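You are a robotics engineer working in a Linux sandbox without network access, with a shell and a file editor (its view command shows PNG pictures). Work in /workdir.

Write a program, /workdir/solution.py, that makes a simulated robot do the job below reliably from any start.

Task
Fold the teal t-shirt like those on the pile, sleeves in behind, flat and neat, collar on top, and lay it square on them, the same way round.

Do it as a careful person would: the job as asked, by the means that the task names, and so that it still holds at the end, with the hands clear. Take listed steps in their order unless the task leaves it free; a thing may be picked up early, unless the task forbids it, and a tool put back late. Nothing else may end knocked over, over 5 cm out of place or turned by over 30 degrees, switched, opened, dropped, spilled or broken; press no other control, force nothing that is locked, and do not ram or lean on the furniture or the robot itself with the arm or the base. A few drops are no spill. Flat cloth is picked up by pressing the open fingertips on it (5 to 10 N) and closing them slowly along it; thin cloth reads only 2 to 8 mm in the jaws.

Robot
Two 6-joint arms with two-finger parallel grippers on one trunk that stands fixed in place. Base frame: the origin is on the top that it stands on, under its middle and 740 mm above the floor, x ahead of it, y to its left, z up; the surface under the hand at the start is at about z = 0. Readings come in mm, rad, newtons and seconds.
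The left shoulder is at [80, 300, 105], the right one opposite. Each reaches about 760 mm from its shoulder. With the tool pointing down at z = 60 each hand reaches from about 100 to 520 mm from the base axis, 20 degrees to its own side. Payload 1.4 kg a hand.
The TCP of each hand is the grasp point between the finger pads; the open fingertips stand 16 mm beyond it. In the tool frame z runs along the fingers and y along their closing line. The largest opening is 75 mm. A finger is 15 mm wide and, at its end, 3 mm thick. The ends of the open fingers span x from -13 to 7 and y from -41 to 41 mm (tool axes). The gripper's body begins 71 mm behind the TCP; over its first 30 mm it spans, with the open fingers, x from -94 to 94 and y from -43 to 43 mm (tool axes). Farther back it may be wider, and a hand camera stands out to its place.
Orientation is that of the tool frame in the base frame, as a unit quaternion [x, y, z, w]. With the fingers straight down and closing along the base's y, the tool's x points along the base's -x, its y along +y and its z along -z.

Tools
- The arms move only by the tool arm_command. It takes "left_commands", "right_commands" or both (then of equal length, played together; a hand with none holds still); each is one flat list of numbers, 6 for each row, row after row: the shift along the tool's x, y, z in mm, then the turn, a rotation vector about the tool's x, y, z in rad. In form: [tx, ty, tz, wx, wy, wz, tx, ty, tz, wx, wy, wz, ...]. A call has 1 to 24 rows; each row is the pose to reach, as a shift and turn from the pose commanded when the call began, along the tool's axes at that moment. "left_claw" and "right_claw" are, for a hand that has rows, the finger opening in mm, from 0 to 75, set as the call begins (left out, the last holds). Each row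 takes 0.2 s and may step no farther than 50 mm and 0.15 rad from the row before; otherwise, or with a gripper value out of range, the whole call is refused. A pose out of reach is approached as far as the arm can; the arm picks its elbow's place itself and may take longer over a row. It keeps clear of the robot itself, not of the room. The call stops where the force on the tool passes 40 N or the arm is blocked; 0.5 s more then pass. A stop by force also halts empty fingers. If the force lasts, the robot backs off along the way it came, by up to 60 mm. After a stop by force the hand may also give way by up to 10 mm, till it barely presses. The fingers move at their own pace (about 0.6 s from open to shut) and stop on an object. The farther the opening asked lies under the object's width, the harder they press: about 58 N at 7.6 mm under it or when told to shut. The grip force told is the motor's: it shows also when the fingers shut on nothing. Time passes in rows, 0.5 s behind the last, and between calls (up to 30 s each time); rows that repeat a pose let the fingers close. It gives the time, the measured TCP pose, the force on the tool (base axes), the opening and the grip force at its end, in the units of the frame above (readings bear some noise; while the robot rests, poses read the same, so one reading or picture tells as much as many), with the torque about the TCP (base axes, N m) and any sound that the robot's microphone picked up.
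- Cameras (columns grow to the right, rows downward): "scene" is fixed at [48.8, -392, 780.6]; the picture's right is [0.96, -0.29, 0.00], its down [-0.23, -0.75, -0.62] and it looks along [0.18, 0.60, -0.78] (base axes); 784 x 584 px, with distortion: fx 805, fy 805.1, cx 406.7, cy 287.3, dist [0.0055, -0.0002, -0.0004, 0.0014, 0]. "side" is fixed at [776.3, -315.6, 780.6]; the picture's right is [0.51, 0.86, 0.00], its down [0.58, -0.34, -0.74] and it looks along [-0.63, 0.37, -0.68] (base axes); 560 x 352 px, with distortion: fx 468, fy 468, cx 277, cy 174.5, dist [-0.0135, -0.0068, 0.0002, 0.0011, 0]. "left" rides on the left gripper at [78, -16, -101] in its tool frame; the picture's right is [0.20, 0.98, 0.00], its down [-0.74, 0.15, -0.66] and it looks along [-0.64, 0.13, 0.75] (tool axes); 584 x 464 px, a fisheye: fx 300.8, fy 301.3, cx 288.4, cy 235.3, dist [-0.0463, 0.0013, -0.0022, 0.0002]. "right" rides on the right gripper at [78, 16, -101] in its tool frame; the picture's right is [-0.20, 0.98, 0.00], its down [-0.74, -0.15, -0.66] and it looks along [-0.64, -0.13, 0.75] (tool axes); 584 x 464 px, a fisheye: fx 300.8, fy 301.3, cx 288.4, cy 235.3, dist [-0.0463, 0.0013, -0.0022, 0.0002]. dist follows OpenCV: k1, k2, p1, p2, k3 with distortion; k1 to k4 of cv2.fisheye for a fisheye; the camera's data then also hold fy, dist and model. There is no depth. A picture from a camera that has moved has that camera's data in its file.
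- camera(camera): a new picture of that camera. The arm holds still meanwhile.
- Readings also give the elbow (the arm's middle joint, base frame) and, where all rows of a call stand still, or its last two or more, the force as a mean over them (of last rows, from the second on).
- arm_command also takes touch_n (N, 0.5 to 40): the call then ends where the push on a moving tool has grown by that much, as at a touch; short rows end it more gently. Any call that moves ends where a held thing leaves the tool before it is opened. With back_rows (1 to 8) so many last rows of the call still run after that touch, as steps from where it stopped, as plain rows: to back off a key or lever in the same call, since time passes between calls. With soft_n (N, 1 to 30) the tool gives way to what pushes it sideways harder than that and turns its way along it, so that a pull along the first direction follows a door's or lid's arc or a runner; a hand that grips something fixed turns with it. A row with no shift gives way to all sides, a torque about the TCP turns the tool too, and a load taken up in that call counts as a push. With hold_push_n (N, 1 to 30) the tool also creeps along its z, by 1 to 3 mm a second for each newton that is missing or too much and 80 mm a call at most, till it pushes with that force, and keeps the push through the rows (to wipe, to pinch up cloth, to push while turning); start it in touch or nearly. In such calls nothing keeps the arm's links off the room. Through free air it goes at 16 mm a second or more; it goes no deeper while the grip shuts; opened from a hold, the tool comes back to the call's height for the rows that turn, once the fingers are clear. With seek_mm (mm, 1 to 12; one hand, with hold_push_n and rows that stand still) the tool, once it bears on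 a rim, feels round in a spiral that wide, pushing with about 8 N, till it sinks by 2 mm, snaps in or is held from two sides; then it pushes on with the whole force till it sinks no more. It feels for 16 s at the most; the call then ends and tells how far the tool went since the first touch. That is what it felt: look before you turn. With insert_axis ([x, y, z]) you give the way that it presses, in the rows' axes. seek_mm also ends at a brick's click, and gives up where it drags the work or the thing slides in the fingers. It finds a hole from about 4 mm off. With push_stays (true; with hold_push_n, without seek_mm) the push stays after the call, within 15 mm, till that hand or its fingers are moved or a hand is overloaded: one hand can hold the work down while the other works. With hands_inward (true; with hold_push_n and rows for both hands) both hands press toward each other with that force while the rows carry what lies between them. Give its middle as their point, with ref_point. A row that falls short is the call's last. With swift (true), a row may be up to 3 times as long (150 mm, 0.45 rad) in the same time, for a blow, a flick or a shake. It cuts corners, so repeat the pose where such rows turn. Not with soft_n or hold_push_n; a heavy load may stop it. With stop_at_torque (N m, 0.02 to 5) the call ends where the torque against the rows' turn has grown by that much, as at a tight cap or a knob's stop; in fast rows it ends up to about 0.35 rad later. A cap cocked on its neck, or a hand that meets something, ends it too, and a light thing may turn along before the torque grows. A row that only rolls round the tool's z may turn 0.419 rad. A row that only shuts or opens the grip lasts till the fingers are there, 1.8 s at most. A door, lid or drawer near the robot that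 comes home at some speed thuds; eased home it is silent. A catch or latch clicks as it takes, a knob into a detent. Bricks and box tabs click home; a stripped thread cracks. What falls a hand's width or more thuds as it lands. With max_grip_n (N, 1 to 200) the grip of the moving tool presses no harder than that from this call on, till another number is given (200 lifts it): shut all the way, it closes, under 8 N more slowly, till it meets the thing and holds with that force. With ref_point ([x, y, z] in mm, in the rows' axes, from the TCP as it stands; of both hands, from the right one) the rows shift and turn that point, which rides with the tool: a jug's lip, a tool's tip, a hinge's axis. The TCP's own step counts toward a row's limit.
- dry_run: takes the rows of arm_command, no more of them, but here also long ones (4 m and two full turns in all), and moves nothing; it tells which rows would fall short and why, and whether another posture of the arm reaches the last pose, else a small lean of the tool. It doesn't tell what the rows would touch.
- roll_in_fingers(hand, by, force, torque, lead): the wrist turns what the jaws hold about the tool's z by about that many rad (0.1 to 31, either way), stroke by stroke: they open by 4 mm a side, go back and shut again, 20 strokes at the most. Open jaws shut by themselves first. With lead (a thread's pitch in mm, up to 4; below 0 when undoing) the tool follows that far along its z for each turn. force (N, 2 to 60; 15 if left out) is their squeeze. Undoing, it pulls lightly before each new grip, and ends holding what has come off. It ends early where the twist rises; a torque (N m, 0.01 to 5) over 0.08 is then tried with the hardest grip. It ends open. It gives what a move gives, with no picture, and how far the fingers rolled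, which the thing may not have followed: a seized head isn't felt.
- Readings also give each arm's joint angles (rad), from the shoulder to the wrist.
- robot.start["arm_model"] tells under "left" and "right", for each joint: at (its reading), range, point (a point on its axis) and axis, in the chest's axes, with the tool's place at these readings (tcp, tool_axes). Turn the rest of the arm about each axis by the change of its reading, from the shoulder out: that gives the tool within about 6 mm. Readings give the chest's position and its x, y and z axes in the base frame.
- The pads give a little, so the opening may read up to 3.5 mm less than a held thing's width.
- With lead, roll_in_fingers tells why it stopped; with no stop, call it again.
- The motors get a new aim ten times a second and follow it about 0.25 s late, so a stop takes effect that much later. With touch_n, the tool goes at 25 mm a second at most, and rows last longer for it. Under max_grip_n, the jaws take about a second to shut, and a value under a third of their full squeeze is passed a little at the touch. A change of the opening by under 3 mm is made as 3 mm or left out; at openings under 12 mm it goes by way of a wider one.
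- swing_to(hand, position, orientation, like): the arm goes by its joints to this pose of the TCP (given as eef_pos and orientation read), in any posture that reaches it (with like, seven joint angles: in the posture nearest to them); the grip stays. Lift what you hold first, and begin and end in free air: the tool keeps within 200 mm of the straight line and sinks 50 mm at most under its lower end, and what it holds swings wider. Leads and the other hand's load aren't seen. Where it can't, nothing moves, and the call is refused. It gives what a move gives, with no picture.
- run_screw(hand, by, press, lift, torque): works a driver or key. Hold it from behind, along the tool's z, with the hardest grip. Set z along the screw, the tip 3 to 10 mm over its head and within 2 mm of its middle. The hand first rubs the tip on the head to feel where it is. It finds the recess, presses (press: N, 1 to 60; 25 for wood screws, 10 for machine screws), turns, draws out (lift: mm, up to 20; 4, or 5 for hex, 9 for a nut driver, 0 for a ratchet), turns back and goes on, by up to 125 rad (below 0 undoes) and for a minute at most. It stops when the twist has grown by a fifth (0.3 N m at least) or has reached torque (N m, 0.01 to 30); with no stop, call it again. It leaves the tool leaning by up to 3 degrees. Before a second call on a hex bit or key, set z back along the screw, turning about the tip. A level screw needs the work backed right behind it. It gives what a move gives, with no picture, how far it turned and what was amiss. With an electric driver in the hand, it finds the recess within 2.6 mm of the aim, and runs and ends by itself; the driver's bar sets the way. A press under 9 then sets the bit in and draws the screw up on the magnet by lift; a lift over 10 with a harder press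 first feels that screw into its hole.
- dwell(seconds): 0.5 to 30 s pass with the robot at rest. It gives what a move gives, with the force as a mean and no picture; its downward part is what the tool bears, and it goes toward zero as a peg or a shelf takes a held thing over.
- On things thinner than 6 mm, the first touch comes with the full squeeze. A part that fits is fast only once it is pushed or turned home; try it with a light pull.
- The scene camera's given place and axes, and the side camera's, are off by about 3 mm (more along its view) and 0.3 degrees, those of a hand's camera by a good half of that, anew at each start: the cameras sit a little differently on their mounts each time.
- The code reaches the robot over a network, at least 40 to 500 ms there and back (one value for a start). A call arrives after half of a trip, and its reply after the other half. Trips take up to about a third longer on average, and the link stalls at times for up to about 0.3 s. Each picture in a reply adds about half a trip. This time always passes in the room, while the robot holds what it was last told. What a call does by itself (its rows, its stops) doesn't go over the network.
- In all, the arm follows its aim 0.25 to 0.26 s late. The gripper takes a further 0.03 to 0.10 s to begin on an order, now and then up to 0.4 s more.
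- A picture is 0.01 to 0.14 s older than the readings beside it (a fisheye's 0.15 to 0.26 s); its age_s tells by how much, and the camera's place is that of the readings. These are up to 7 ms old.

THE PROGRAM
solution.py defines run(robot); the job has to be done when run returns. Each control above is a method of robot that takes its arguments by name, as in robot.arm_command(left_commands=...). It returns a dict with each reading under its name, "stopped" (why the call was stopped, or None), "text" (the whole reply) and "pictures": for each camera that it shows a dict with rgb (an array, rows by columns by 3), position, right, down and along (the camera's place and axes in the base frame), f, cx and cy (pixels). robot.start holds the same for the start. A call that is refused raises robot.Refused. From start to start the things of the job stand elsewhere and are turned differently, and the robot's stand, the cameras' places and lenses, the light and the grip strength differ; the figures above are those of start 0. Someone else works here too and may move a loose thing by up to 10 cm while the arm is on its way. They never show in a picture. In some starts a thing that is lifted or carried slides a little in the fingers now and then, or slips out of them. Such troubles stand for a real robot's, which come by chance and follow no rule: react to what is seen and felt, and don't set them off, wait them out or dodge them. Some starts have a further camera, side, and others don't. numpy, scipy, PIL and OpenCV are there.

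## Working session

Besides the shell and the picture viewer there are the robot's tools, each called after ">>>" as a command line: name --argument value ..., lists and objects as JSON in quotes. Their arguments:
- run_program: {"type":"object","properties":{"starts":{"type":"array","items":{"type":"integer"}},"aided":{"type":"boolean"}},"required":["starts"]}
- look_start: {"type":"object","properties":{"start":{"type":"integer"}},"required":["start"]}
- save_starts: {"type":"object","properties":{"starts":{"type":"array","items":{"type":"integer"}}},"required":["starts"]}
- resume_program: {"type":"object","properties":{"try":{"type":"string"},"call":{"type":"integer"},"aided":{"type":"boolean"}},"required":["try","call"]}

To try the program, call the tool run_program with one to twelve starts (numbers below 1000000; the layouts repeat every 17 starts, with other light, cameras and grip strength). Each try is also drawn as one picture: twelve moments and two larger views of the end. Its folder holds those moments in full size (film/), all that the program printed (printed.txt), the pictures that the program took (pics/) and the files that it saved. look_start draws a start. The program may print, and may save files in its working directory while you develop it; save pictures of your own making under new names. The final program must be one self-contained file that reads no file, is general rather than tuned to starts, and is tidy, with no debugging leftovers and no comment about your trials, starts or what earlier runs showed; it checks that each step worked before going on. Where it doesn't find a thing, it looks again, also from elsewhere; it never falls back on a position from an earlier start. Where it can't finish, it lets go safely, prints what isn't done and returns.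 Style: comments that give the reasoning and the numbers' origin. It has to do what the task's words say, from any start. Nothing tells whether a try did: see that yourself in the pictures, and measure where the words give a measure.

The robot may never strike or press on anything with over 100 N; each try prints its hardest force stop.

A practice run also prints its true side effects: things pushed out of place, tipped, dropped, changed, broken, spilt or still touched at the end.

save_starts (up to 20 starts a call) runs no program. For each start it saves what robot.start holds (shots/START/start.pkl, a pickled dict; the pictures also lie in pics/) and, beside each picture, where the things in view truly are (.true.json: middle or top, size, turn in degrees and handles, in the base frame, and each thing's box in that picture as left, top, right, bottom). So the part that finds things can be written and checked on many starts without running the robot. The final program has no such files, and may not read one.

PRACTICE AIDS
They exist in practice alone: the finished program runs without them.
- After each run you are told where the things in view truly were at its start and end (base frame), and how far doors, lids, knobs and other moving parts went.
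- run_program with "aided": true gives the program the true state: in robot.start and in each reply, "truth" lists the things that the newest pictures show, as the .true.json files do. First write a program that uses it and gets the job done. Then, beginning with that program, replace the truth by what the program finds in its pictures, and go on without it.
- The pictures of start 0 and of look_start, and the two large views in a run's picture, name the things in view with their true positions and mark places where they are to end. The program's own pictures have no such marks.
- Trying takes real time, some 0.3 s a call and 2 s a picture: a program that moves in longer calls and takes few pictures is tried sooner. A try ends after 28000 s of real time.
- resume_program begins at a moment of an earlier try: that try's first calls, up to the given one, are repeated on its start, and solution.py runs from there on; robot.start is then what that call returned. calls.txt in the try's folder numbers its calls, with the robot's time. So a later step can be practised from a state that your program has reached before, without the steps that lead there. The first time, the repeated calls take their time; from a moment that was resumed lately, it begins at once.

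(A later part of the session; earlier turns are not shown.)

```bash
cd /workdir/dev && ls && cat mk.sh && cat p1_base.py
```

```text
base0.py
cal.pkl
cal.py
cal2.py
cam.py
e1.py
e10.py
e11.py
e12.py
e13.py
e14.py
e2.py
e3.py
e4.py
e5.py
e6.py
e7.py
e8.py
e9.py
err7.pkl
fb.pkl
fit2.py
fit3.py
fitballs.py
kin.py
lay.py
mk.sh
mock.py
ms.py
off.py
old_p1.txt
p1_base.py
p2_see.py
p3_cloth.py
p8_dev.py
ps.py
rmock.py
sheet.py
sheet_right.png
sheet_scene.png
sheet_side.png
t1.py
t10.py
t11.py
t2.py
t3.py
t4.py
t5.py
t6.py
t7.py
t8.py
t9.py
tpl.py
v.png
v1.png
v2.png
cd /workdir; cat dev/p[1-8]_*.py dev/$1.py > solution.py; python3 -m py_compile solution.py && echo built; date
import cv2
import numpy as np
from scipy.spatial import cKDTree
from scipy.spatial.transform import Rotation

HANDS = ("left", "right")
UP = np.array([0.0, 0.0, 1.0])
TIP = 16.0          # the fingertips stand this far beyond the TCP (robot's data)
rad = np.radians


class GiveUp(Exception):
    """A step failed and can't be put right."""


# ---------------------------------------------------------------- geometry
# A pose is (point between the fingertips, tool axes as columns), in mm in the base frame.
# Most functions also take arrays of vectors or poses.

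def rot(w):
    w = np.asarray(w, float)
    return Rotation.from_rotvec(w.reshape(-1, 3)).as_matrix().reshape(w.shape + (3,))


def rotvec(R):
    return Rotation.from_matrix(R.reshape(-1, 3, 3)).as_rotvec().reshape(R.shape[:-1])


def length(v):
    return np.linalg.norm(v, axis=-1)


def unit(v):
    return np.asarray(v, float) / length(v)[..., None]


def heading(yaw):
    return np.stack([np.cos(yaw), np.sin(yaw), np.zeros_like(yaw, float)], -1)


def bearing(v):
    return np.arctan2(v[..., 1], v[..., 0])


def wrap(a):
    return (a + np.pi) % (2 * np.pi) - np.pi


def tool(yaw, pitch=0.0, roll=0.0):
    """Fingers down with the hand's camera looking along yaw and the jaws closing across it;
    pitch swings the tips forward, roll swings them to the left."""
    return rot([0, 0, yaw]) @ rot([roll, 0, 0]) @ rot([0, -pitch, 0]) @ np.diag([-1.0, 1.0, -1.0])


def between(a, b, t):
    return a[0] + (b[0] - a[0]) * t, a[1] @ rot(t * rotvec(a[1].T @ b[1]))


def raised(pose, z):
    return pose[0] + z * UP, pose[1]


class Frame:
    """A place and heading on the table: u runs towards the collar, v to the left of it."""

    def __init__(self, origin, yaw):
        self.origin = np.array([origin[0], origin[1], 0.0])
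        self.yaw = float(wrap(yaw))
        self.u, self.v = heading(self.yaw), heading(self.yaw + np.pi / 2)

    def at(self, u, v, z=0.0):
        return self.origin + u * self.u + v * self.v + z * UP

    def local(self, points):
        d = np.asarray(points, float)[..., :2] - self.origin[:2]
        return np.stack([d @ self.u[:2], d @ self.v[:2]], -1)

    def moved(self, u=0.0, v=0.0, turn=0.0, about=0.0):
        """This frame turned about its point (about, 0), then shifted along its present axes."""
        return Frame(self.at(about + u, v) - about * heading(self.yaw + turn), self.yaw + turn)

    def __repr__(self):
        return "(%.0f, %.0f, %.1f deg)" % (*self.origin[:2], np.degrees(self.yaw))


# ---------------------------------------------------------------- arms

class Arm:
    """One arm's kinematics, and how its true pose differs from the one that it reads."""

    # The error's parameters: six joint offsets (rad), the sag of joints 2 to 4 (rad per N m)
    # and a shift (mm). Means and spreads are those of a calibration against a known outline.
    ERROR_MEAN = np.array([0, -.02, .02, 0, 0, 0, .0023, -.003, .008, 0, 0, 0])
    ERROR_SPREAD = np.array([.012, .02, .03, .05, .04, .05, .001, .003, .004, 10, 6, 5])
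    STIFFNESS = np.array([80, 80, 80, 30, 10, 10]) * 1e3    # N mm per rad, from pressing on the top
    # The arm as balls: link (upper arm, forearm, two of the wrist, hand), place along and across
    # it, radius. Fitted to where dry_run says that the arms would meet, to about 15 mm.
    BALLS = np.array([[0, 77, -7, 46], [0, 174, 4, 36], [0, 257, 18, 52], [1, 50, 40, 52], [1, 128, 36, 29],
                      [1, 186, 36, 29], [1, 267, -4, 43], [2, 68, 82, 28], [3, -17, -16, 26], [3, 37, -4, 26],
                      [4, -3, -15, 12], [4, -3, -63, 20], [4, -65, -125, 26], [4, 15, -130, 18], [4, 85, -130, 18]])

    def __init__(self, name, start):
        model = start["arm_model"][name]
        self.name, self.side = name, 1 if name == "left" else -1
        self.used = [i for i, a in enumerate(model["axis"]) if length(a) > 0.5]
        chest = np.array(start["chest position"])
        self.q0 = np.array(model["at"])[self.used]
        self.limits = np.array(model["range"])[self.used]
        self.points = np.array(model["point"])[self.used] + chest
        self.axes = unit(np.array(model["axis"])[self.used])
        self.R0 = Rotation.from_matrix(np.array(model["tool_axes"]).T).as_matrix()
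        self.tip0 = np.array(model["tcp"]) + chest + TIP * self.R0[:, 2]
        self.base = self.points[0] * [1, 1, 0]
        # the axes of the last two joints meet in the wrist point, which stays in the arm's plane
        wrist = self.points[5] + self.axes[5] * ((self.points[4] - self.points[5]) @ self.axes[5])
        self.wrist = self.R0.T @ (wrist - self.tip0)
        self.links = length(np.diff([*self.points[1:4], wrist], axis=0))
        self.shoulder = complex(np.hypot(*(self.points[1] - self.base)[:2]), self.points[1][2])
        self.zero = 0.0
        self.zero = self.q0 - self.solve((self.tip0, self.R0))
        self.error = self.ERROR_MEAN.copy()
        self.park = self.base + [230, self.side * 20, 150], tool(self.side * 0.09)     # out of the way
        self.read(start)
        self.aim = self.reading         # the commanded pose, as the motors count

    def read(self, reply):
        R = Rotation.from_quat(reply[self.name + "_orientation"]).as_matrix()
        self.reading = (np.array(reply[self.name + "_eef_pos"]) + TIP * R[:, 2], R)
        self.q = np.array(reply[self.name + "_joint angles"])[self.used]
        self.gap = reply[self.name + "_finger_gap"]
        self.force = np.array(reply[self.name + "_force"])

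    def forward(self, q):
        """Tip, tool axes, and each joint's point and axis at these angles."""
        R, t = np.tile(np.eye(3), q.shape[:-1] + (1, 1)), 0.0
        points, axes = [], []
        for i in range(6):
            points.append(R @ self.points[i] + t)
            axes.append(R @ self.axes[i])
            R = R @ rot(self.axes[i] * (q[..., i, None] - self.q0[i]))
            t = points[i] - R @ self.points[i]
        return R @ self.tip0 + t, R @ self.R0, np.stack(points, -2), np.stack(axes, -2)

    def solve(self, pose):
        """Joint angles for a pose, with the elbow up. Places in the arm's plane are complex
        numbers, reach + i height."""
        tip, R = pose
        wrist = tip + R @ self.wrist
        azimuth = bearing(wrist - self.base)
        out, normal = heading(azimuth), heading(azimuth + np.pi / 2)
        z = R[..., 2]
        hand = np.exp(1j * np.arctan2(z[..., 2], (z * out).sum(-1)))
        upper, fore, last = self.links
        joint = ((wrist - self.base) * out).sum(-1) + 1j * wrist[..., 2] - last * hand
        d = joint - self.shoulder
        bend = np.arccos(np.clip((abs(d) ** 2 - upper ** 2 - fore ** 2) / (2 * upper * fore), -1, 1))
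        rise = np.angle(d) + np.angle(upper + fore * np.exp(1j * bend))
        hinge = out * -hand.imag[..., None] + UP * hand.real[..., None]      # the fifth joint's axis
        q = np.stack([-azimuth, -rise, bend, rise - bend - np.angle(hand),
                      np.arcsin(np.clip((z * normal).sum(-1), -1, 1)),
                      np.arctan2(-(hinge * R[..., 1]).sum(-1), -(hinge * R[..., 0]).sum(-1))], -1)
        q[..., [0, 4, 5]] *= self.side      # the right arm is the left one's mirror image
        return q + self.zero

    def error_map(self, q):
        """The linear map from the error's parameters to the hand's (shift at the origin, turn)."""
        tip, _, points, axes = self.forward(q)
        p, a = np.moveaxis(points, -2, 0), np.moveaxis(axes, -2, 0)
        # rough masses (kg) of upper arm, forearm, wrist and gripper, for the joints' loads
        links = [((p[1] + p[2]) / 2, 1.4, 1), ((p[2] + p[3]) / 2, 1.0, 2), (p[4], 0.5, 3), ((p[5] + tip) / 2, 0.8, 5)]
        load = np.stack([sum(m * (np.cross(c - p[j], -9.8e-3 * UP) * a[j]).sum(-1) for c, m, on in links if on >= j)
                         for j in (1, 2, 3)], -1)
        screws = np.concatenate([np.cross(points, axes), axes], -1).swapaxes(-1, -2)
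        shift = np.broadcast_to(np.eye(6)[:, :3], screws.shape[:-1] + (3,))
        return np.concatenate([screws, screws[..., 1:4] * load[..., None, :], shift], -1)

    def corrected(self, pose, q, sign=1):
        """A read pose made true (sign 1), or a true one as the motors would read it (-1)."""
        e = sign * self.error_map(q) @ self.error
        return pose[0] + e[..., :3] + np.cross(e[..., 3:], pose[0]), rot(e[..., 3:]) @ pose[1]

    @property
    def pose(self):
        return self.corrected(self.reading, self.q)

    def for_motors(self, pose):
        return self.corrected(pose, self.solve(pose), -1)

    def reaches(self, pose):
        """Whether the true pose can be taken with every joint 5 degrees from its end, and the
        elbow bent by 35 degrees: nearer to straight, the arm follows its aim badly."""
        q = self.solve((pose[0] - self.error[9:], pose[1])) - self.error[:6]
        margin = rad(np.array([5, 5, 5, 5, 5, 5]))
        inside = (q > self.limits[:, 0] + margin) & (q < self.limits[:, 1] - margin)
        return inside.all(-1) & (q[..., 2] - self.zero[2] > rad(35))

    def leaned(self, points, plain):
        """The tool axes for a way, each leaning away from the arm's foot as little as its reach
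        needs; the leans; and whether all is in reach. Plain may hold several sets of axes."""
        leans = rad(np.arange(0, 61, 6))
        hinge = unit(np.cross(points - self.base, UP))
        tried = rot(hinge[:, None] * leans[:, None]) @ plain[..., None, :, :]
        good = self.reaches((points[:, None], tried))
        need = leans[good.argmax(-1)]
        way = np.r_[0, np.cumsum(length(np.diff(points, axis=0)))]
        lean = (need[..., None, :] - abs(way - way[:, None]) * rad(0.25)).max(-1)     # a degree in 4 mm at most
        return rot(hinge * lean[..., None]) @ plain, lean, good.any(-1).all(-1)

    def eased(self, pose):
        return pose[0], self.leaned(pose[0][None], pose[1][None])[0][0]

    def balls(self, aim):
        """The middles of the arm's balls at an aim: as the motors count, and as they truly lie."""
        q = self.solve(aim)
        tip, R, points, axes = self.forward(q)
        joints = [points[..., 1, :], points[..., 2, :], points[..., 3, :], tip + R @ self.wrist]
        links = [(a, unit(b - a), np.cross(unit(b - a), axes[..., 1, :])) for a, b in zip(joints, joints[1:])]
        links += [(joints[3], R[..., 2], links[2][2]), (tip, R[..., 0], R[..., 2])]
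        read = np.stack([links[k][0] + x * links[k][1] + y * links[k][2] for k, x, y, _ in self.BALLS], -2)
        e = (self.error_map(q) @ self.error)[..., None, :]
        off = e[..., :3] + np.cross(e[..., 3:], read)
        return np.stack([read, read + off * np.minimum(self.BALLS[:, :1] + 1, 3) / 3], -3)

    def free(self, balls):
        """The least gap from balls to the mast, which leans back by 0.3 above its foot, and from
        the hand's to the arm's own foot and upper arm."""
        x, y, z = np.moveaxis(balls, -1, 0)
        mast = np.hypot(x + 0.3 * np.maximum(z - 80, 0), y) - self.BALLS[:, 3] - 40
        own = [length(balls[..., -5:, :] - p) - self.BALLS[-5:, 3] - 65
               for p in (self.base + 45 * UP, self.points[1], balls[..., :1, :], balls[..., 1:2, :])]
        return np.concatenate([mast, *own], -1).min((-1, -2))

    def pressing(self, pose, newtons):
        """The aim that makes the soft joints press straight down while the hand is at that pose."""
        tip, R = self.for_motors(pose)
        _, _, points, axes = self.forward(self.solve((tip, R)))
        J = np.cross(axes, tip - points)
        dq = J @ (-newtons * UP) / self.STIFFNESS
        return tip + dq @ J, rot(dq @ axes) @ R


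def apart(a, b):
    """The least gap between both arms' balls."""
    radii = Arm.BALLS[:, 3]
    return (length(a[..., :, None, :] - b[..., None, :, :]) - radii[:, None] - radii).min((-1, -2, -3))


class Robot:
    """Moves the hands through true poses; keeps track of what the arms were told."""

    def __init__(self, robot):
        self.robot = robot
        self.arms = {h: Arm(h, robot.start) for h in HANDS}
        self.fixed = [c for c in robot.start["pictures"] if c not in HANDS]
        self.reply = robot.start

    def commands(self, aims):
        call = {}
        for h, rows in aims.items():
            tip, R = self.arms[h].aim
            call[h + "_commands"] = [float(x) for p, Q in rows
                                     for x in (*(R.T @ (p - TIP * Q[:, 2] - tip + TIP * R[:, 2])), *rotvec(R.T @ Q))]
        return call

    def play(self, aims, claws=None, **options):
        """Run rows of aims (as the motors count). True if all were run to their end."""
        for first in range(0, len(next(iter(aims.values()))), 24):
            part = {h: rows[first:first + 24] for h, rows in aims.items()}
            jaws = {h + "_claw": float(claws[h]) for h in part if claws and h in claws and first == 0}
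            self.reply = self.robot.arm_command(**self.commands(part), **jaws, **options)
            whole = not self.reply["stopped"] and "out of reach" not in self.reply["text"]
            for h, arm in self.arms.items():
                arm.read(self.reply)
                if h in part:
                    arm.aim = part[h][-1] if whole else arm.reading
            if not whole:
                note("cut short:", self.reply["stopped"], [l for l in self.reply["text"].split("\n") if "reach" in l])
                return False
        return True

    def rows(self, ways, step):
        """Straight rows through each hand's true waypoints, the hands keeping in step."""
        aims = {h: [self.arms[h].aim] + [self.arms[h].for_motors(pose) for pose in way] for h, way in ways.items()}
        rows = {h: [] for h in ways}
        for k in range(len(next(iter(ways.values())))):
            legs = {h: aims[h][k:k + 2] for h in ways}
            n = max(int(np.ceil(max(length(b[0] - a[0]) / step, length(rotvec(a[1].T @ b[1])) / 0.14, 1e-3)))
                    for a, b in legs.values())
            for h, (a, b) in legs.items():
                rows[h] += [between(a, b, (i + 1) / n) for i in range(n)]
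        return rows

    def move(self, ways, step=40.0, claws=None, rest=0, **options):
        rows = self.rows(ways, step)
        return self.play({h: r + r[-1:] * rest for h, r in rows.items()}, claws, **options)

    def hold(self, hands, rows=1, claws=None, **options):
        return self.play({h: [self.arms[h].aim] * rows for h in hands}, claws, **options)

    def sweep(self, legs):
        """Rows that take each hand by its joints from one aim to another: in reach throughout."""
        ends = {h: [self.arms[h].solve(aim) for aim in leg] for h, leg in legs.items()}
        ways = {h: self.arms[h].forward(np.linspace(*ends[h], 41))[:2] for h in legs}
        n = int(max(max(length(np.diff(tips - TIP * R[..., 2], axis=0)).max() / 47,
                        length(rotvec(R[1:] @ R[:-1].swapaxes(1, 2))).max() / 0.14)
                    for tips, R in ways.values()) * 40) + 1
        return {h: list(zip(*self.arms[h].forward(np.linspace(*ends[h], n + 1)[1:-1])[:2])) + [legs[h][1]]
                if n > 1 else [legs[h][1]] for h in legs}

    def room(self, rows):
        """The least gap that rows leave between the arms, to the mast, and over cloth and pile."""
        balls = []
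        for h, arm in self.arms.items():
            tips, turns = zip(*rows.get(h, [arm.aim]))
            balls.append(arm.balls((np.array(tips), np.array(turns))))
        low = min(min(p[2] for p, _ in way) - min(way[0][0][2], way[-1][0][2], 90) + 15 for way in rows.values())
        return min(apart(*balls).min(), low, *(arm.free(b).min() for arm, b in zip(self.arms.values(), balls)))

    def travel(self, goals, claws=None):
        """Take empty hands to true poses, straight or with one or both first drawing back."""
        now = {h: self.arms[h].aim for h in goals}
        aims = {h: self.arms[h].for_motors(pose) for h, pose in goals.items()}
        back = {h: self.arms[h].for_motors(self.arms[h].park) for h in goals}
        high = {h: self.arms[h].eased(raised(between(now[h], aims[h], 0.5), 70)) for h in goals}
        vias = [[], [high], *([{**now, h: back[h]}, {**aims, h: back[h]}] for h in goals), [back]]
        if not all(self.arms[h].reaches(high[h]) for h in goals):
            del vias[1]
        best = (-np.inf, None)
        for via in vias:
            stops = [now, *via, aims]
            legs = [self.sweep({h: (a[h], b[h]) for h in goals}) for a, b in zip(stops, stops[1:])]
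            rows = {h: [row for leg in legs for row in leg[h]] for h in goals}
            gap = self.room(rows)
            if gap > best[0]:
                best = (gap, rows)
            if gap > min(15, self.room({h: [aims[h]] for h in goals}) - 2, self.room({h: [now[h]] for h in goals}) - 2):
                break
        whole = self.play(best[1], claws)
        self.settle(goals)
        return whole

    def settle(self, hands):
        """In free air a lasting gap between aim and reading is sag or lost count: take it over."""
        for h in hands:
            arm = self.arms[h]
            arm.aim = between(arm.aim, arm.reading, 0.5)

    def look(self, camera):
        picture = self.robot.camera(camera=camera)["pictures"][camera]
        return View(picture, self.arms.get(camera))
```

```bash
cd /workdir/dev && cat p2_see.py && cat p3_cloth.py && cat p8_dev.py
```

```text
# ---------------------------------------------------------------- seeing

class View:
    """A picture, sorted into teal cloth, yellow cloth and bare top, with its camera."""

    def __init__(self, picture, arm=None):
        self.picture, self.arm = picture, arm
        self.place = np.array(picture["position"], float)
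        self.axes = np.array([picture[k] for k in ("right", "down", "along")], float)
        self.error_map = arm.error_map(arm.q) if arm else None
        self.own = np.zeros(6)      # this picture's own shift and turn, beyond its arm's error
        r, g, b = cv2.split(cv2.GaussianBlur(picture["rgb"].astype(np.float32), (0, 0), 0.8))
        total = r + g + b + 30      # the 30 keeps the grain of dark parts from counting as colour
        # Shares of the brightness hold under shadows and exposure. Green less red: teal 0.1 to
        # 0.3, the top -0.08 to -0.2, the robot near 0. Green less blue: yellow over 0.2.
        self.green, self.warm, self.bright = (g - r) / total, (g - b) / total, total
        self.teal = (self.green > 0.06) & (self.warm > -0.05) & (total > 95)
        self.yellow = (self.warm + self.green > 0.125) & (self.green < 0.02) & (total > 150)
        self.bare = (self.green < -0.055) & (self.warm + self.green < 0.07) & (total > 110)

    def camera(self):
        """The camera's true place and axes."""
        e = self.own.copy()
        if self.arm:
            a = self.error_map @ self.arm.error
            e += np.r_[a[:3] + np.cross(a[3:], self.place), a[3:]]
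        return self.place + e[:3], self.axes @ rot(e[3:]).T

    def lens(self, x, y, z):
        """Directions in the camera's axes to pixels."""
        p = self.picture
        k = p.get("dist", np.zeros(5))
        if p.get("model") == "fisheye":
            r = np.hypot(x, y)
            t = np.arctan2(r, z)
            s = t * (1 + t**2 * (k[0] + t**2 * (k[1] + t**2 * (k[2] + t**2 * k[3])))) / np.maximum(r, 1e-9)
            a, b, seen = x * s, y * s, t < 1.04      # the lens's circle ends at about 61 degrees
        else:
            x, y = x / np.maximum(z, 1e-3), y / np.maximum(z, 1e-3)
            r = np.minimum(x * x + y * y, 2.0)
            s = 1 + r * (k[0] + r * (k[1] + r * k[4]))
            a = x * s + 2 * k[2] * x * y + k[3] * (r + 2 * x * x)
            b = y * s + 2 * k[3] * x * y + k[2] * (r + 2 * y * y)
            seen = r < 2.0
        return np.where(seen, p["f"] * a + p["cx"], -9), np.where(seen, p.get("fy", p["f"]) * b + p["cy"], -9)

    def rays(self, pixels):
        """Pixels to unit directions in the camera's axes."""
        p = self.picture
        K = np.array([[p["f"], 0, p["cx"]], [0, p.get("fy", p["f"]), p["cy"]], [0, 0, 1.0]])
        if len(pixels) == 0:
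            return np.zeros((0, 3))
        undo = cv2.fisheye.undistortPoints if p.get("model") == "fisheye" else cv2.undistortPoints
        flat = undo(np.asarray(pixels, float)[:, None], K, np.asarray(p.get("dist", np.zeros(5)), float))[:, 0]
        d = np.c_[flat, np.ones(len(flat))]
        return d / np.linalg.norm(d, axis=1)[:, None]

    def sample(self, image, points):
        """The image's values where these points of the room appear; 0 outside the picture."""
        place, axes = self.camera()
        x, y = self.lens(*np.moveaxis((points - place) @ axes.T, -1, 0))
        return cv2.remap(image.astype(np.float32), x.astype(np.float32), y.astype(np.float32), cv2.INTER_LINEAR)

    def ground(self, rays, z):
        """Where rays meet the level z."""
        place, axes = self.camera()
        d = rays @ axes
        return place + d * ((z - place[2]) / np.minimum(d[:, 2], -1e-3))[:, None]

    def rim(self, inside, core, outside):
        """Rays to the pixels where a colour ends against another (not where the robot hides it)."""
        def near(mask, size):
            return cv2.dilate(mask.astype(np.uint8), np.ones((size, size), np.uint8)) > 0
        core = cv2.morphologyEx(core.astype(np.uint8), cv2.MORPH_OPEN, np.ones((3, 3), np.uint8))
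        rows, columns = np.nonzero(inside & near(~inside, 3) & near(core, 5) & near(outside, 7))
        rays = self.rays(np.c_[columns, rows])
        return rays[(rays @ self.camera()[1])[:, 2] < -0.35]     # flatter rays are too unsure

    def teal_rim(self):
        return self.rim(self.green > 0.02, self.teal, self.bare)


def grid(frame, u, v, z, cell):
    """Points of a level patch: rows go along u, columns along v."""
    a, b = np.meshgrid(np.arange(*u, cell), np.arange(*v, cell), indexing="ij")
    return frame.origin + a[..., None] * frame.u + b[..., None] * frame.v + z * UP


def vote(views, points, colour):
    """For each point +1 where the views show that colour, -1 for another, 0 where none sees it.
    A view counts the more, the more steeply it looks down on the point."""
    total, weight = 0.0, 1e-3
    for view in views:
        d = points - view.camera()[0]
        steep = (d[..., 2] ** 2 / (d ** 2).sum(-1)) ** 2
        known = view.sample(view.teal | view.yellow | view.bare, points) * steep
        total = total + 2 * view.sample(getattr(view, colour), points) * steep - known
        weight = weight + known
    return total / weight


class Outline:
    """A closed outline, symmetric about u, given by its left half from bottom to top."""

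    def __init__(self, half):
        self.corners = np.array([(u, -v) for u, v in half[::-1] if v] + list(half), float)
        points, normals = [], []
        for a, b in zip(self.corners, np.roll(self.corners, -1, 0)):
            n, t = int(np.linalg.norm(b - a)), unit(b - a)
            points += list(a + (b - a) * np.arange(n)[:, None] / n)
            normals += [(-t[1], t[0])] * n
        self.points, self.normals, self.tree = np.array(points), np.array(normals), cKDTree(points)

    def offsets(self, local):
        """How far outside the outline points lie, its normals there, and their plain distance."""
        distance, i = self.tree.query(local)
        return ((local - self.points[i]) * self.normals[i]).sum(1), self.normals[i], distance

    def find(self, views, colour, z):
        """The rough frame in which the outline best covers that colour, in any direction."""
        cell, u, v = 8.0, (-300, 1000), (-1000, 800)
        seen = vote(views, grid(Frame((0, 0), 0), u, v, z, cell), colour).astype(np.float32)
        middle = self.corners.mean(0)
        half = int(np.linalg.norm(self.corners - middle, axis=1).max() / cell) + 2
        best = (-np.inf, None)
        for yaw in rad(np.arange(0, 360, 5)):
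            turned = (self.corners - middle) @ rot([0, 0, yaw])[:2, :2].T / cell + half
            shape = np.zeros((2 * half + 1,) * 2, np.float32)
            cv2.fillPoly(shape, [np.round(turned[:, ::-1] * 16).astype(np.int32)], 1.0, shift=4)
            _, score, _, (j, i) = cv2.minMaxLoc(cv2.matchTemplate(seen, shape, cv2.TM_CCORR))
            if score > best[0]:
                centre = Frame((u[0] + (i + half) * cell, v[0] + (j + half) * cell), yaw)
                best = (score, Frame(centre.at(*-middle), yaw), score / shape.sum())
        return best[1], best[2]


# The spread shirt (mm), measured in a fixed camera's picture, from the middle of its hem: hem
# corner, armpit, sleeve end, shoulder seam, collar and the back of the neck.
SHIRT = Outline([(0, 166), (261, 167), (246, 203), (336, 260), (397, 162), (436, 64), (448, 54),
                 (439, 44), (434, 24), (433, 0)])
CLOTH_Z = 4.0       # the height of the spread shirt's rim


def calibrate(views, arms, frame):
    """Fit the shirt's frame, both arms' errors and each picture's own small error together, so
    that the rims in all pictures fall on the outline. Gives the frame and each view's share of
    rim points within 5 mm of it."""
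    rims = [v.teal_rim() for v in views]
    rims = [r[::len(r) // 250 + 1] for r in rims]
    first = {h: 3 + 12 * i for i, h in enumerate(HANDS)}
    size = 27 + 6 * len(views)
    # a fixed camera is good to 3 mm and 0.3 degrees (robot's data); a hand's adds its joints' play
    own = [[1.5] * 3 + [.007] * 3 if v.arm else [3.0] * 3 + [.005] * 3 for v in views]
    spread = np.r_[1e3, 1e3, 10, Arm.ERROR_SPREAD, Arm.ERROR_SPREAD, np.ravel(own)]
    for tolerance in (30, 30, 20, 15, 10, 7, 5, 4, 3, 3, 3, 3):
        off = np.r_[0, 0, 0, np.ravel([arms[h].error - Arm.ERROR_MEAN for h in HANDS]),
                    np.ravel([v.own for v in views])]
        H, g, shares = np.diag(spread ** -2.0), -off / spread ** 2, []
        for k, (view, rays) in enumerate(zip(views, rims)):
            if len(rays) < 20:
                shares.append(None)
                continue
            points = view.ground(rays, CLOTH_Z)
            miss, n, distance = SHIRT.offsets(frame.local(points))
            n = n[:, :1] * frame.u + n[:, 1:] * frame.v
            d = points - view.camera()[0]
            pull = n - np.outer((n * d).sum(1) / d[:, 2], UP)   # the miss's change as the ray shifts
            J = np.zeros((len(miss), size))
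            J[:, :2], J[:, 2] = -n[:, :2], -np.cross(points - frame.origin, n)[:, 2]
            J[:, 27 + 6 * k:33 + 6 * k] = np.c_[pull, np.cross(d, pull)]
            if view.arm:
                at = first[view.arm.name]
                J[:, at:at + 12] = np.c_[pull, np.cross(points, pull)] @ view.error_map
            # neighbouring rim points err alike: each is given 5 mm, more where the ray lies flat
            weight = 1 / (25 * (pull ** 2).sum(1)) / (1 + (distance / tolerance) ** 2) ** 2
            H, g = H + J.T @ (J * weight[:, None]), g - J.T @ (weight * miss)
            shares.append(float(np.mean(distance < 5)))
        step = np.linalg.solve(H, g)
        frame = Frame(frame.origin[:2] + step[:2], frame.yaw + step[2])
        for h in HANDS:
            arms[h].error = arms[h].error + step[first[h]:first[h] + 12]
        for k, view in enumerate(views):
            view.own = view.own + step[27 + 6 * k:33 + 6 * k]
    return frame, shares


def look_pose(arm, azimuth, reach, z, spin=0.0, pitch=0.0):
    """A pose by its bearing from the arm's foot (degrees, towards the other arm) and distance."""
    yaw = -arm.side * rad(azimuth)
    return arm.base + reach * heading(yaw) + z * UP, tool(yaw - arm.side * rad(spin), rad(pitch))


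def vantage(arm, points, lowest=130):
    """The pose from which a hand's camera looks most steeply down on all these points. The camera
    sits at (78, -16 on the left hand, -117) from the fingertips; it sees from 1 degree before the
    tool's axis up to the shut fingers, and 45 degrees to each side."""
    toward = bearing(points.mean(0) - arm.base)
    reach, aside, z, lean, spin = (a.ravel() for a in np.meshgrid(
        np.arange(150, 560, 30), rad(np.arange(-24, 25, 8)), lowest + np.arange(0, 100, 30),
        rad(np.arange(0, 37, 9)), rad(np.arange(-90, 91, 30))))
    out = heading(toward + aside)
    tips = arm.base + reach[:, None] * out + z[:, None] * UP
    R = rot(lean[:, None] * np.cross(out, UP)) @ rot((toward + aside + spin)[:, None] * UP) @ tool(0.0)
    eye = np.array([78, -16 * arm.side, -117])
    rays = points - (tips + R @ eye)[:, None]
    x, y, ahead = np.moveaxis(rays @ R, -1, 0)
    beside, behind = eye[1] - eye[0] * y / np.minimum(x, -1), eye[2] - eye[0] * ahead / np.minimum(x, -1)
    seen = (x < -0.02 * ahead) & (abs(y) < ahead) & ((behind > 15) | (abs(beside) > 20 - 0.8 * behind) & (behind > -50))
    score = (seen * (1 - unit(rays)[..., 2])).mean(1) - 0.02 * abs(spin)
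    order = np.argsort(-score * arm.reaches((tips, R)))[:200]
    best = order[np.argmax(arm.free(arm.balls((tips[order], R[order]))) > 20)]
    return tips[best], R[best]


# ---------------------------------------------------------------- planning

def dense(corners, step=25.0):
    """Points along a polygonal way; its first three coordinates measure the step."""
    corners = np.array(corners, float)
    legs = [np.linspace(a, b, int(length((b - a)[:3]) / step) + 2)[1:] for a, b in zip(corners, corners[1:])]
    return np.vstack([corners[:1], *legs])


def hover(pose):
    """The pose from which a hand comes down to this one: 55 mm back, partly along its fingers."""
    return pose[0] - 35 * pose[1][..., 2] + 20 * UP, pose[1]


class Way:
    """One hand's poses from a pinch to its letting go, and how awkward they are."""

    def __init__(self, arm, points, axes, balls, cost):
        self.arm, self.poses, self.balls, self.cost = arm, list(zip(points, axes)), balls, cost


def ways(arm, points, line, turns, roll=0.0):
    """The ways in which a hand can pinch at the first point, with the jaws closing across the
    line, and then follow the points while it makes these turns. Roll is a turn of the tool about
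    that line; without it both fingertips are level."""
    options = [(line + flip + rad(skew), rad(pitch), 2 * abs(skew) + pitch ** 2 / (50 if pitch > 0 else 20))
               for flip in (0, np.pi) for skew in (0, -10, 10, -20, 20) for pitch in (-20, -10, 0, 10, 20, 28, 36, 44)]
    grips = rot(roll * heading(line)) @ np.array([tool(yaw, pitch) for yaw, pitch, _ in options])
    costs = np.array([o[2] for o in options])
    fit = arm.reaches((points[0], grips)) & arm.reaches(hover((points[0], grips)))
    if not fit.any():
        return []
    axes, lean, whole = arm.leaned(points, rot(turns) @ grips[fit][:, None])
    axes[:, 0] = grips[fit]
    aims = arm.for_motors((points[::2], axes[:, ::2]))
    balls = arm.balls(aims)
    twist = abs(arm.solve(aims)[..., 5]).max(-1)
    costs = costs[fit] + np.degrees(lean[:, 0] + lean[:, -1] / 2 + lean.max(-1) / 4 + twist / 20)
    good = whole & (arm.free(balls).min(-1) > 10)
    return sorted((Way(arm, points, *way) for way in zip(axes[good], balls[good], costs[good])), key=lambda w: w.cost)


def pairs(arms, tracks, line, turns, rolls=(0, 0), gap=20):
    """Ways for both hands along two tracks that keep the arms apart, the least awkward first."""
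    both = []
    for hands in (HANDS, HANDS[::-1]):
        first = ways(arms[hands[0]], tracks[0], line, turns, rolls[0])
        second = ways(arms[hands[1]], tracks[1], line, turns, rolls[1]) if first else []
        both += [(a, b) for a in first for b in second]
    for a, b in sorted(both, key=lambda pair: pair[0].cost + pair[1].cost):
        if apart(a.balls[0], b.balls[0]) > gap and apart(a.balls, b.balls).min() > gap:
            yield a, b


def fold_tracks(ends, out, profile, spread=0.0, shift=0 * UP, turn=0.0, scale=1.0):
    """The fingertips' tracks and the tools' turns for a fold. The profile's rows give, for the
    middle between the pinches: its way towards the flap's side (out), its height, the tools'
    tilt in degrees, and its share of the shift and turn to the fold's new place."""
    middle, half = (ends[0] + ends[1]) / 2 * [1, 1, 0], (ends[1] - ends[0]) / 2
    far = length(shift) + abs(turn) * 200 + 1e-3
    way = dense([(s, share * far, z, tilt, min(k // 2, 1)) for k, (s, z, tilt, share) in enumerate(profile)], 28)
    s, share, z, tilt, taut = way.T[..., None]
    spin = rot(share / far * turn * UP)
    less = (1 - scale) * (np.minimum(s, 0) * out + np.maximum(z - 28, 0) * UP)
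    near = s * out + z * UP - less + half - np.sqrt((2 * length(half) + 2 * spread * taut) ** 2 - length(less)[:, None] ** 2) * unit(half) + spread * taut * unit(half)
    tracks = [middle + share / far * shift + (spin @ p[..., None])[..., 0] for p in (near, s * out + z * UP + half + spread * taut * unit(half))]
    turns = rotvec(spin @ rot(rad(tilt) * np.cross(UP, out)))
    back = rot(turns[-1]) @ UP
    tracks = [np.vstack([t, t[-1] + 15 * back, t[-1] + 40 * back + 15 * UP]) for t in tracks]
    return tracks, bearing(half), np.vstack([turns, turns[-1], turns[-1]])


def carries(arm, pick, goal, floor, z=5.0, L=215, end=20, skews=(0, -8, 8, -16, 16, -24, 24, -32, 32), flat=40, low=20):
    """pick: frame at the pinch; goal: frame at the near edge's goal."""
    top = floor + L + 8
    keys = np.array([pick.at(0, 0, z), pick.at(0, 0, z + 25), pick.at(0, 0, L + 15), goal.at(L + 12, 0, top + 10),
                     goal.at(L + 8, 0, top - 20), goal.at(end + 20, 0, floor + low + 14), goal.at(end, 0, floor + low)])
    flip, pitch, skew = (a.ravel() for a in np.meshgrid([-90, 90], np.arange(-44, 45, 8.8), skews))
    roll, tilt = (a.ravel() for a in np.meshgrid(np.arange(-20, 61, 10), [0, -5, 5, -10, 10, -20, 20, -30, 30]))
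    grips = np.array([tool(rad(a), rad(b)) for a, b in zip(flip, pitch)])
    leans = rot(-rad(roll)[:, None] * [0, 1, 0]) @ rot(rad(tilt)[:, None] * [1, 0, 0])
    first = rot((pick.yaw + rad(skew))[:, None] * UP)
    axes = [first @ grips] * 2
    cost = np.where(arm.reaches((keys[0], axes[0])) & arm.reaches(hover((keys[0], axes[0]))), 1.5 * abs(skew) + pitch ** 2 / 100, np.inf)
    last = rot(goal.yaw * UP)
    for k, turn, price in ((2, first[:, None], tilt ** 2 / 60 + roll ** 2 / 400), (3, last, tilt ** 2 / 10 + roll ** 2 / 400),
                           (4, last, tilt ** 2 / 4 + roll ** 2 / 400), (6, last, tilt ** 2 / 4 + (roll - flat) ** 2 / 100)):
        tried = turn @ leans @ grips[:, None]
        good = arm.reaches((keys[k], tried)) & np.isfinite(cost)[:, None]
        if k == 6 and good.any():
            good[good] = arm.free(arm.balls((keys[k], tried[good]))) > 12
        price = np.where(good, price, np.inf)
        cost = cost + price.min(1)
        axes += [tried[np.arange(len(tried)), price.argmin(1)]] * (2 if k == 6 else 1)
    W = dense(np.c_[keys, np.arange(len(keys))], 30)
    for i in np.argsort(cost)[:min(25, np.isfinite(cost).sum())]:
        k = np.minimum(W[:, 3].astype(int), len(keys) - 2)
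        A = np.array([a[i] for a in axes])
        plain = A[k] @ rot((W[:, 3] - k)[:, None] * rotvec(A[k].swapaxes(1, 2) @ A[k + 1]))
        R, lean, whole = arm.leaned(W[:, :3], plain)
        points = np.vstack([W[:, :3], keys[-1] - 20 * R[-1, :, 2], keys[-1] - 45 * R[-1, :, 2] + 20 * UP])
        R = np.concatenate([R, R[-1:], R[-1:]])
        q = arm.solve((points, R))
        if whole and arm.reaches((points, R)).all() and abs(np.diff(q, axis=0)).max() < 0.6 and arm.free(arm.balls((points, R))).min() > 5:
            way = Way(arm, points, R, None, cost[i])
            way.info = dict(flip=flip[i], pitch=round(pitch[i]), skew=skew[i], lean=round(np.degrees(lean.max())),
                            rt=[(round(np.degrees(np.arctan2(M[0, 2], M[2, 2]))), round(np.degrees(np.arcsin(-M[1, 2])))) for M in
                                [(first[i] if j == 2 else last).T @ A[j] @ grips[i].T for j in (2, 3, 4, 6)]])
            yield way


import os, pickle, time
LOG=[]
def note(*a):
    print(*[np.round(x,1) if isinstance(x,(np.ndarray,float)) else x for x in a], flush=True)
def variant():
    return int(os.getcwd().split('start')[-1].split('_')[0])
def truth(bot):
    T=bot.robot.start.get('truth') if 'truth' not in bot.reply else bot.reply['truth']
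    return {t['name']:t for t in T} if T else {}
def true_frame(t):
    oc=np.array(t['own_corners']); hem=(oc[0]+oc[1])/2; u=np.array(t['neck'])-hem
    return Frame(hem,np.arctan2(u[1],u[0]))
def show(bot,tag):
    for h,a in bot.arms.items():
        note(' ',tag,h[0],'t',bot.reply['clock'],'tip',a.pose[0],'lag',a.reading[0]-a.aim[0],np.degrees(rotvec(a.reading[1]@a.aim[1].T)),'F',a.force,'gap',a.gap,bot.reply[h+'_grip_force'])
def topdown(views,frame,u=(-80,520),v=(-320,320),z=4,cell=1.):
    P=grid(frame,u,v,z,cell); tot=0; w=1e-9
    for vw in views:
        d=P-vw.camera()[0]; s=(d[...,2]**2/(d**2).sum(-1))**4/(d**2).sum(-1)*1e5*vw.picture['f']**2/9e4
        ok=(vw.bright>150)&((abs(vw.green)>.04)|(vw.warm>.12)|((vw.bright>560)&bool(vw.arm)))
        k=(vw.sample(ok,P)*s)**2
        tot=tot+vw.sample(vw.picture['rgb'],P)*k[...,None]; w=w+k
    im=(tot/w[...,None]).astype('u1')[::-1,::-1,::-1].copy()
    for a in np.arange(np.ceil(u[0]/50)*50,u[1],50):
        for b in np.arange(np.ceil(v[0]/50)*50,v[1],50): cv2.drawMarker(im,(int((v[1]-b)/cell)-1,int((u[1]-a)/cell)-1),(255,255,255) if a and b else (0,0,255),0,5)
    return im
```

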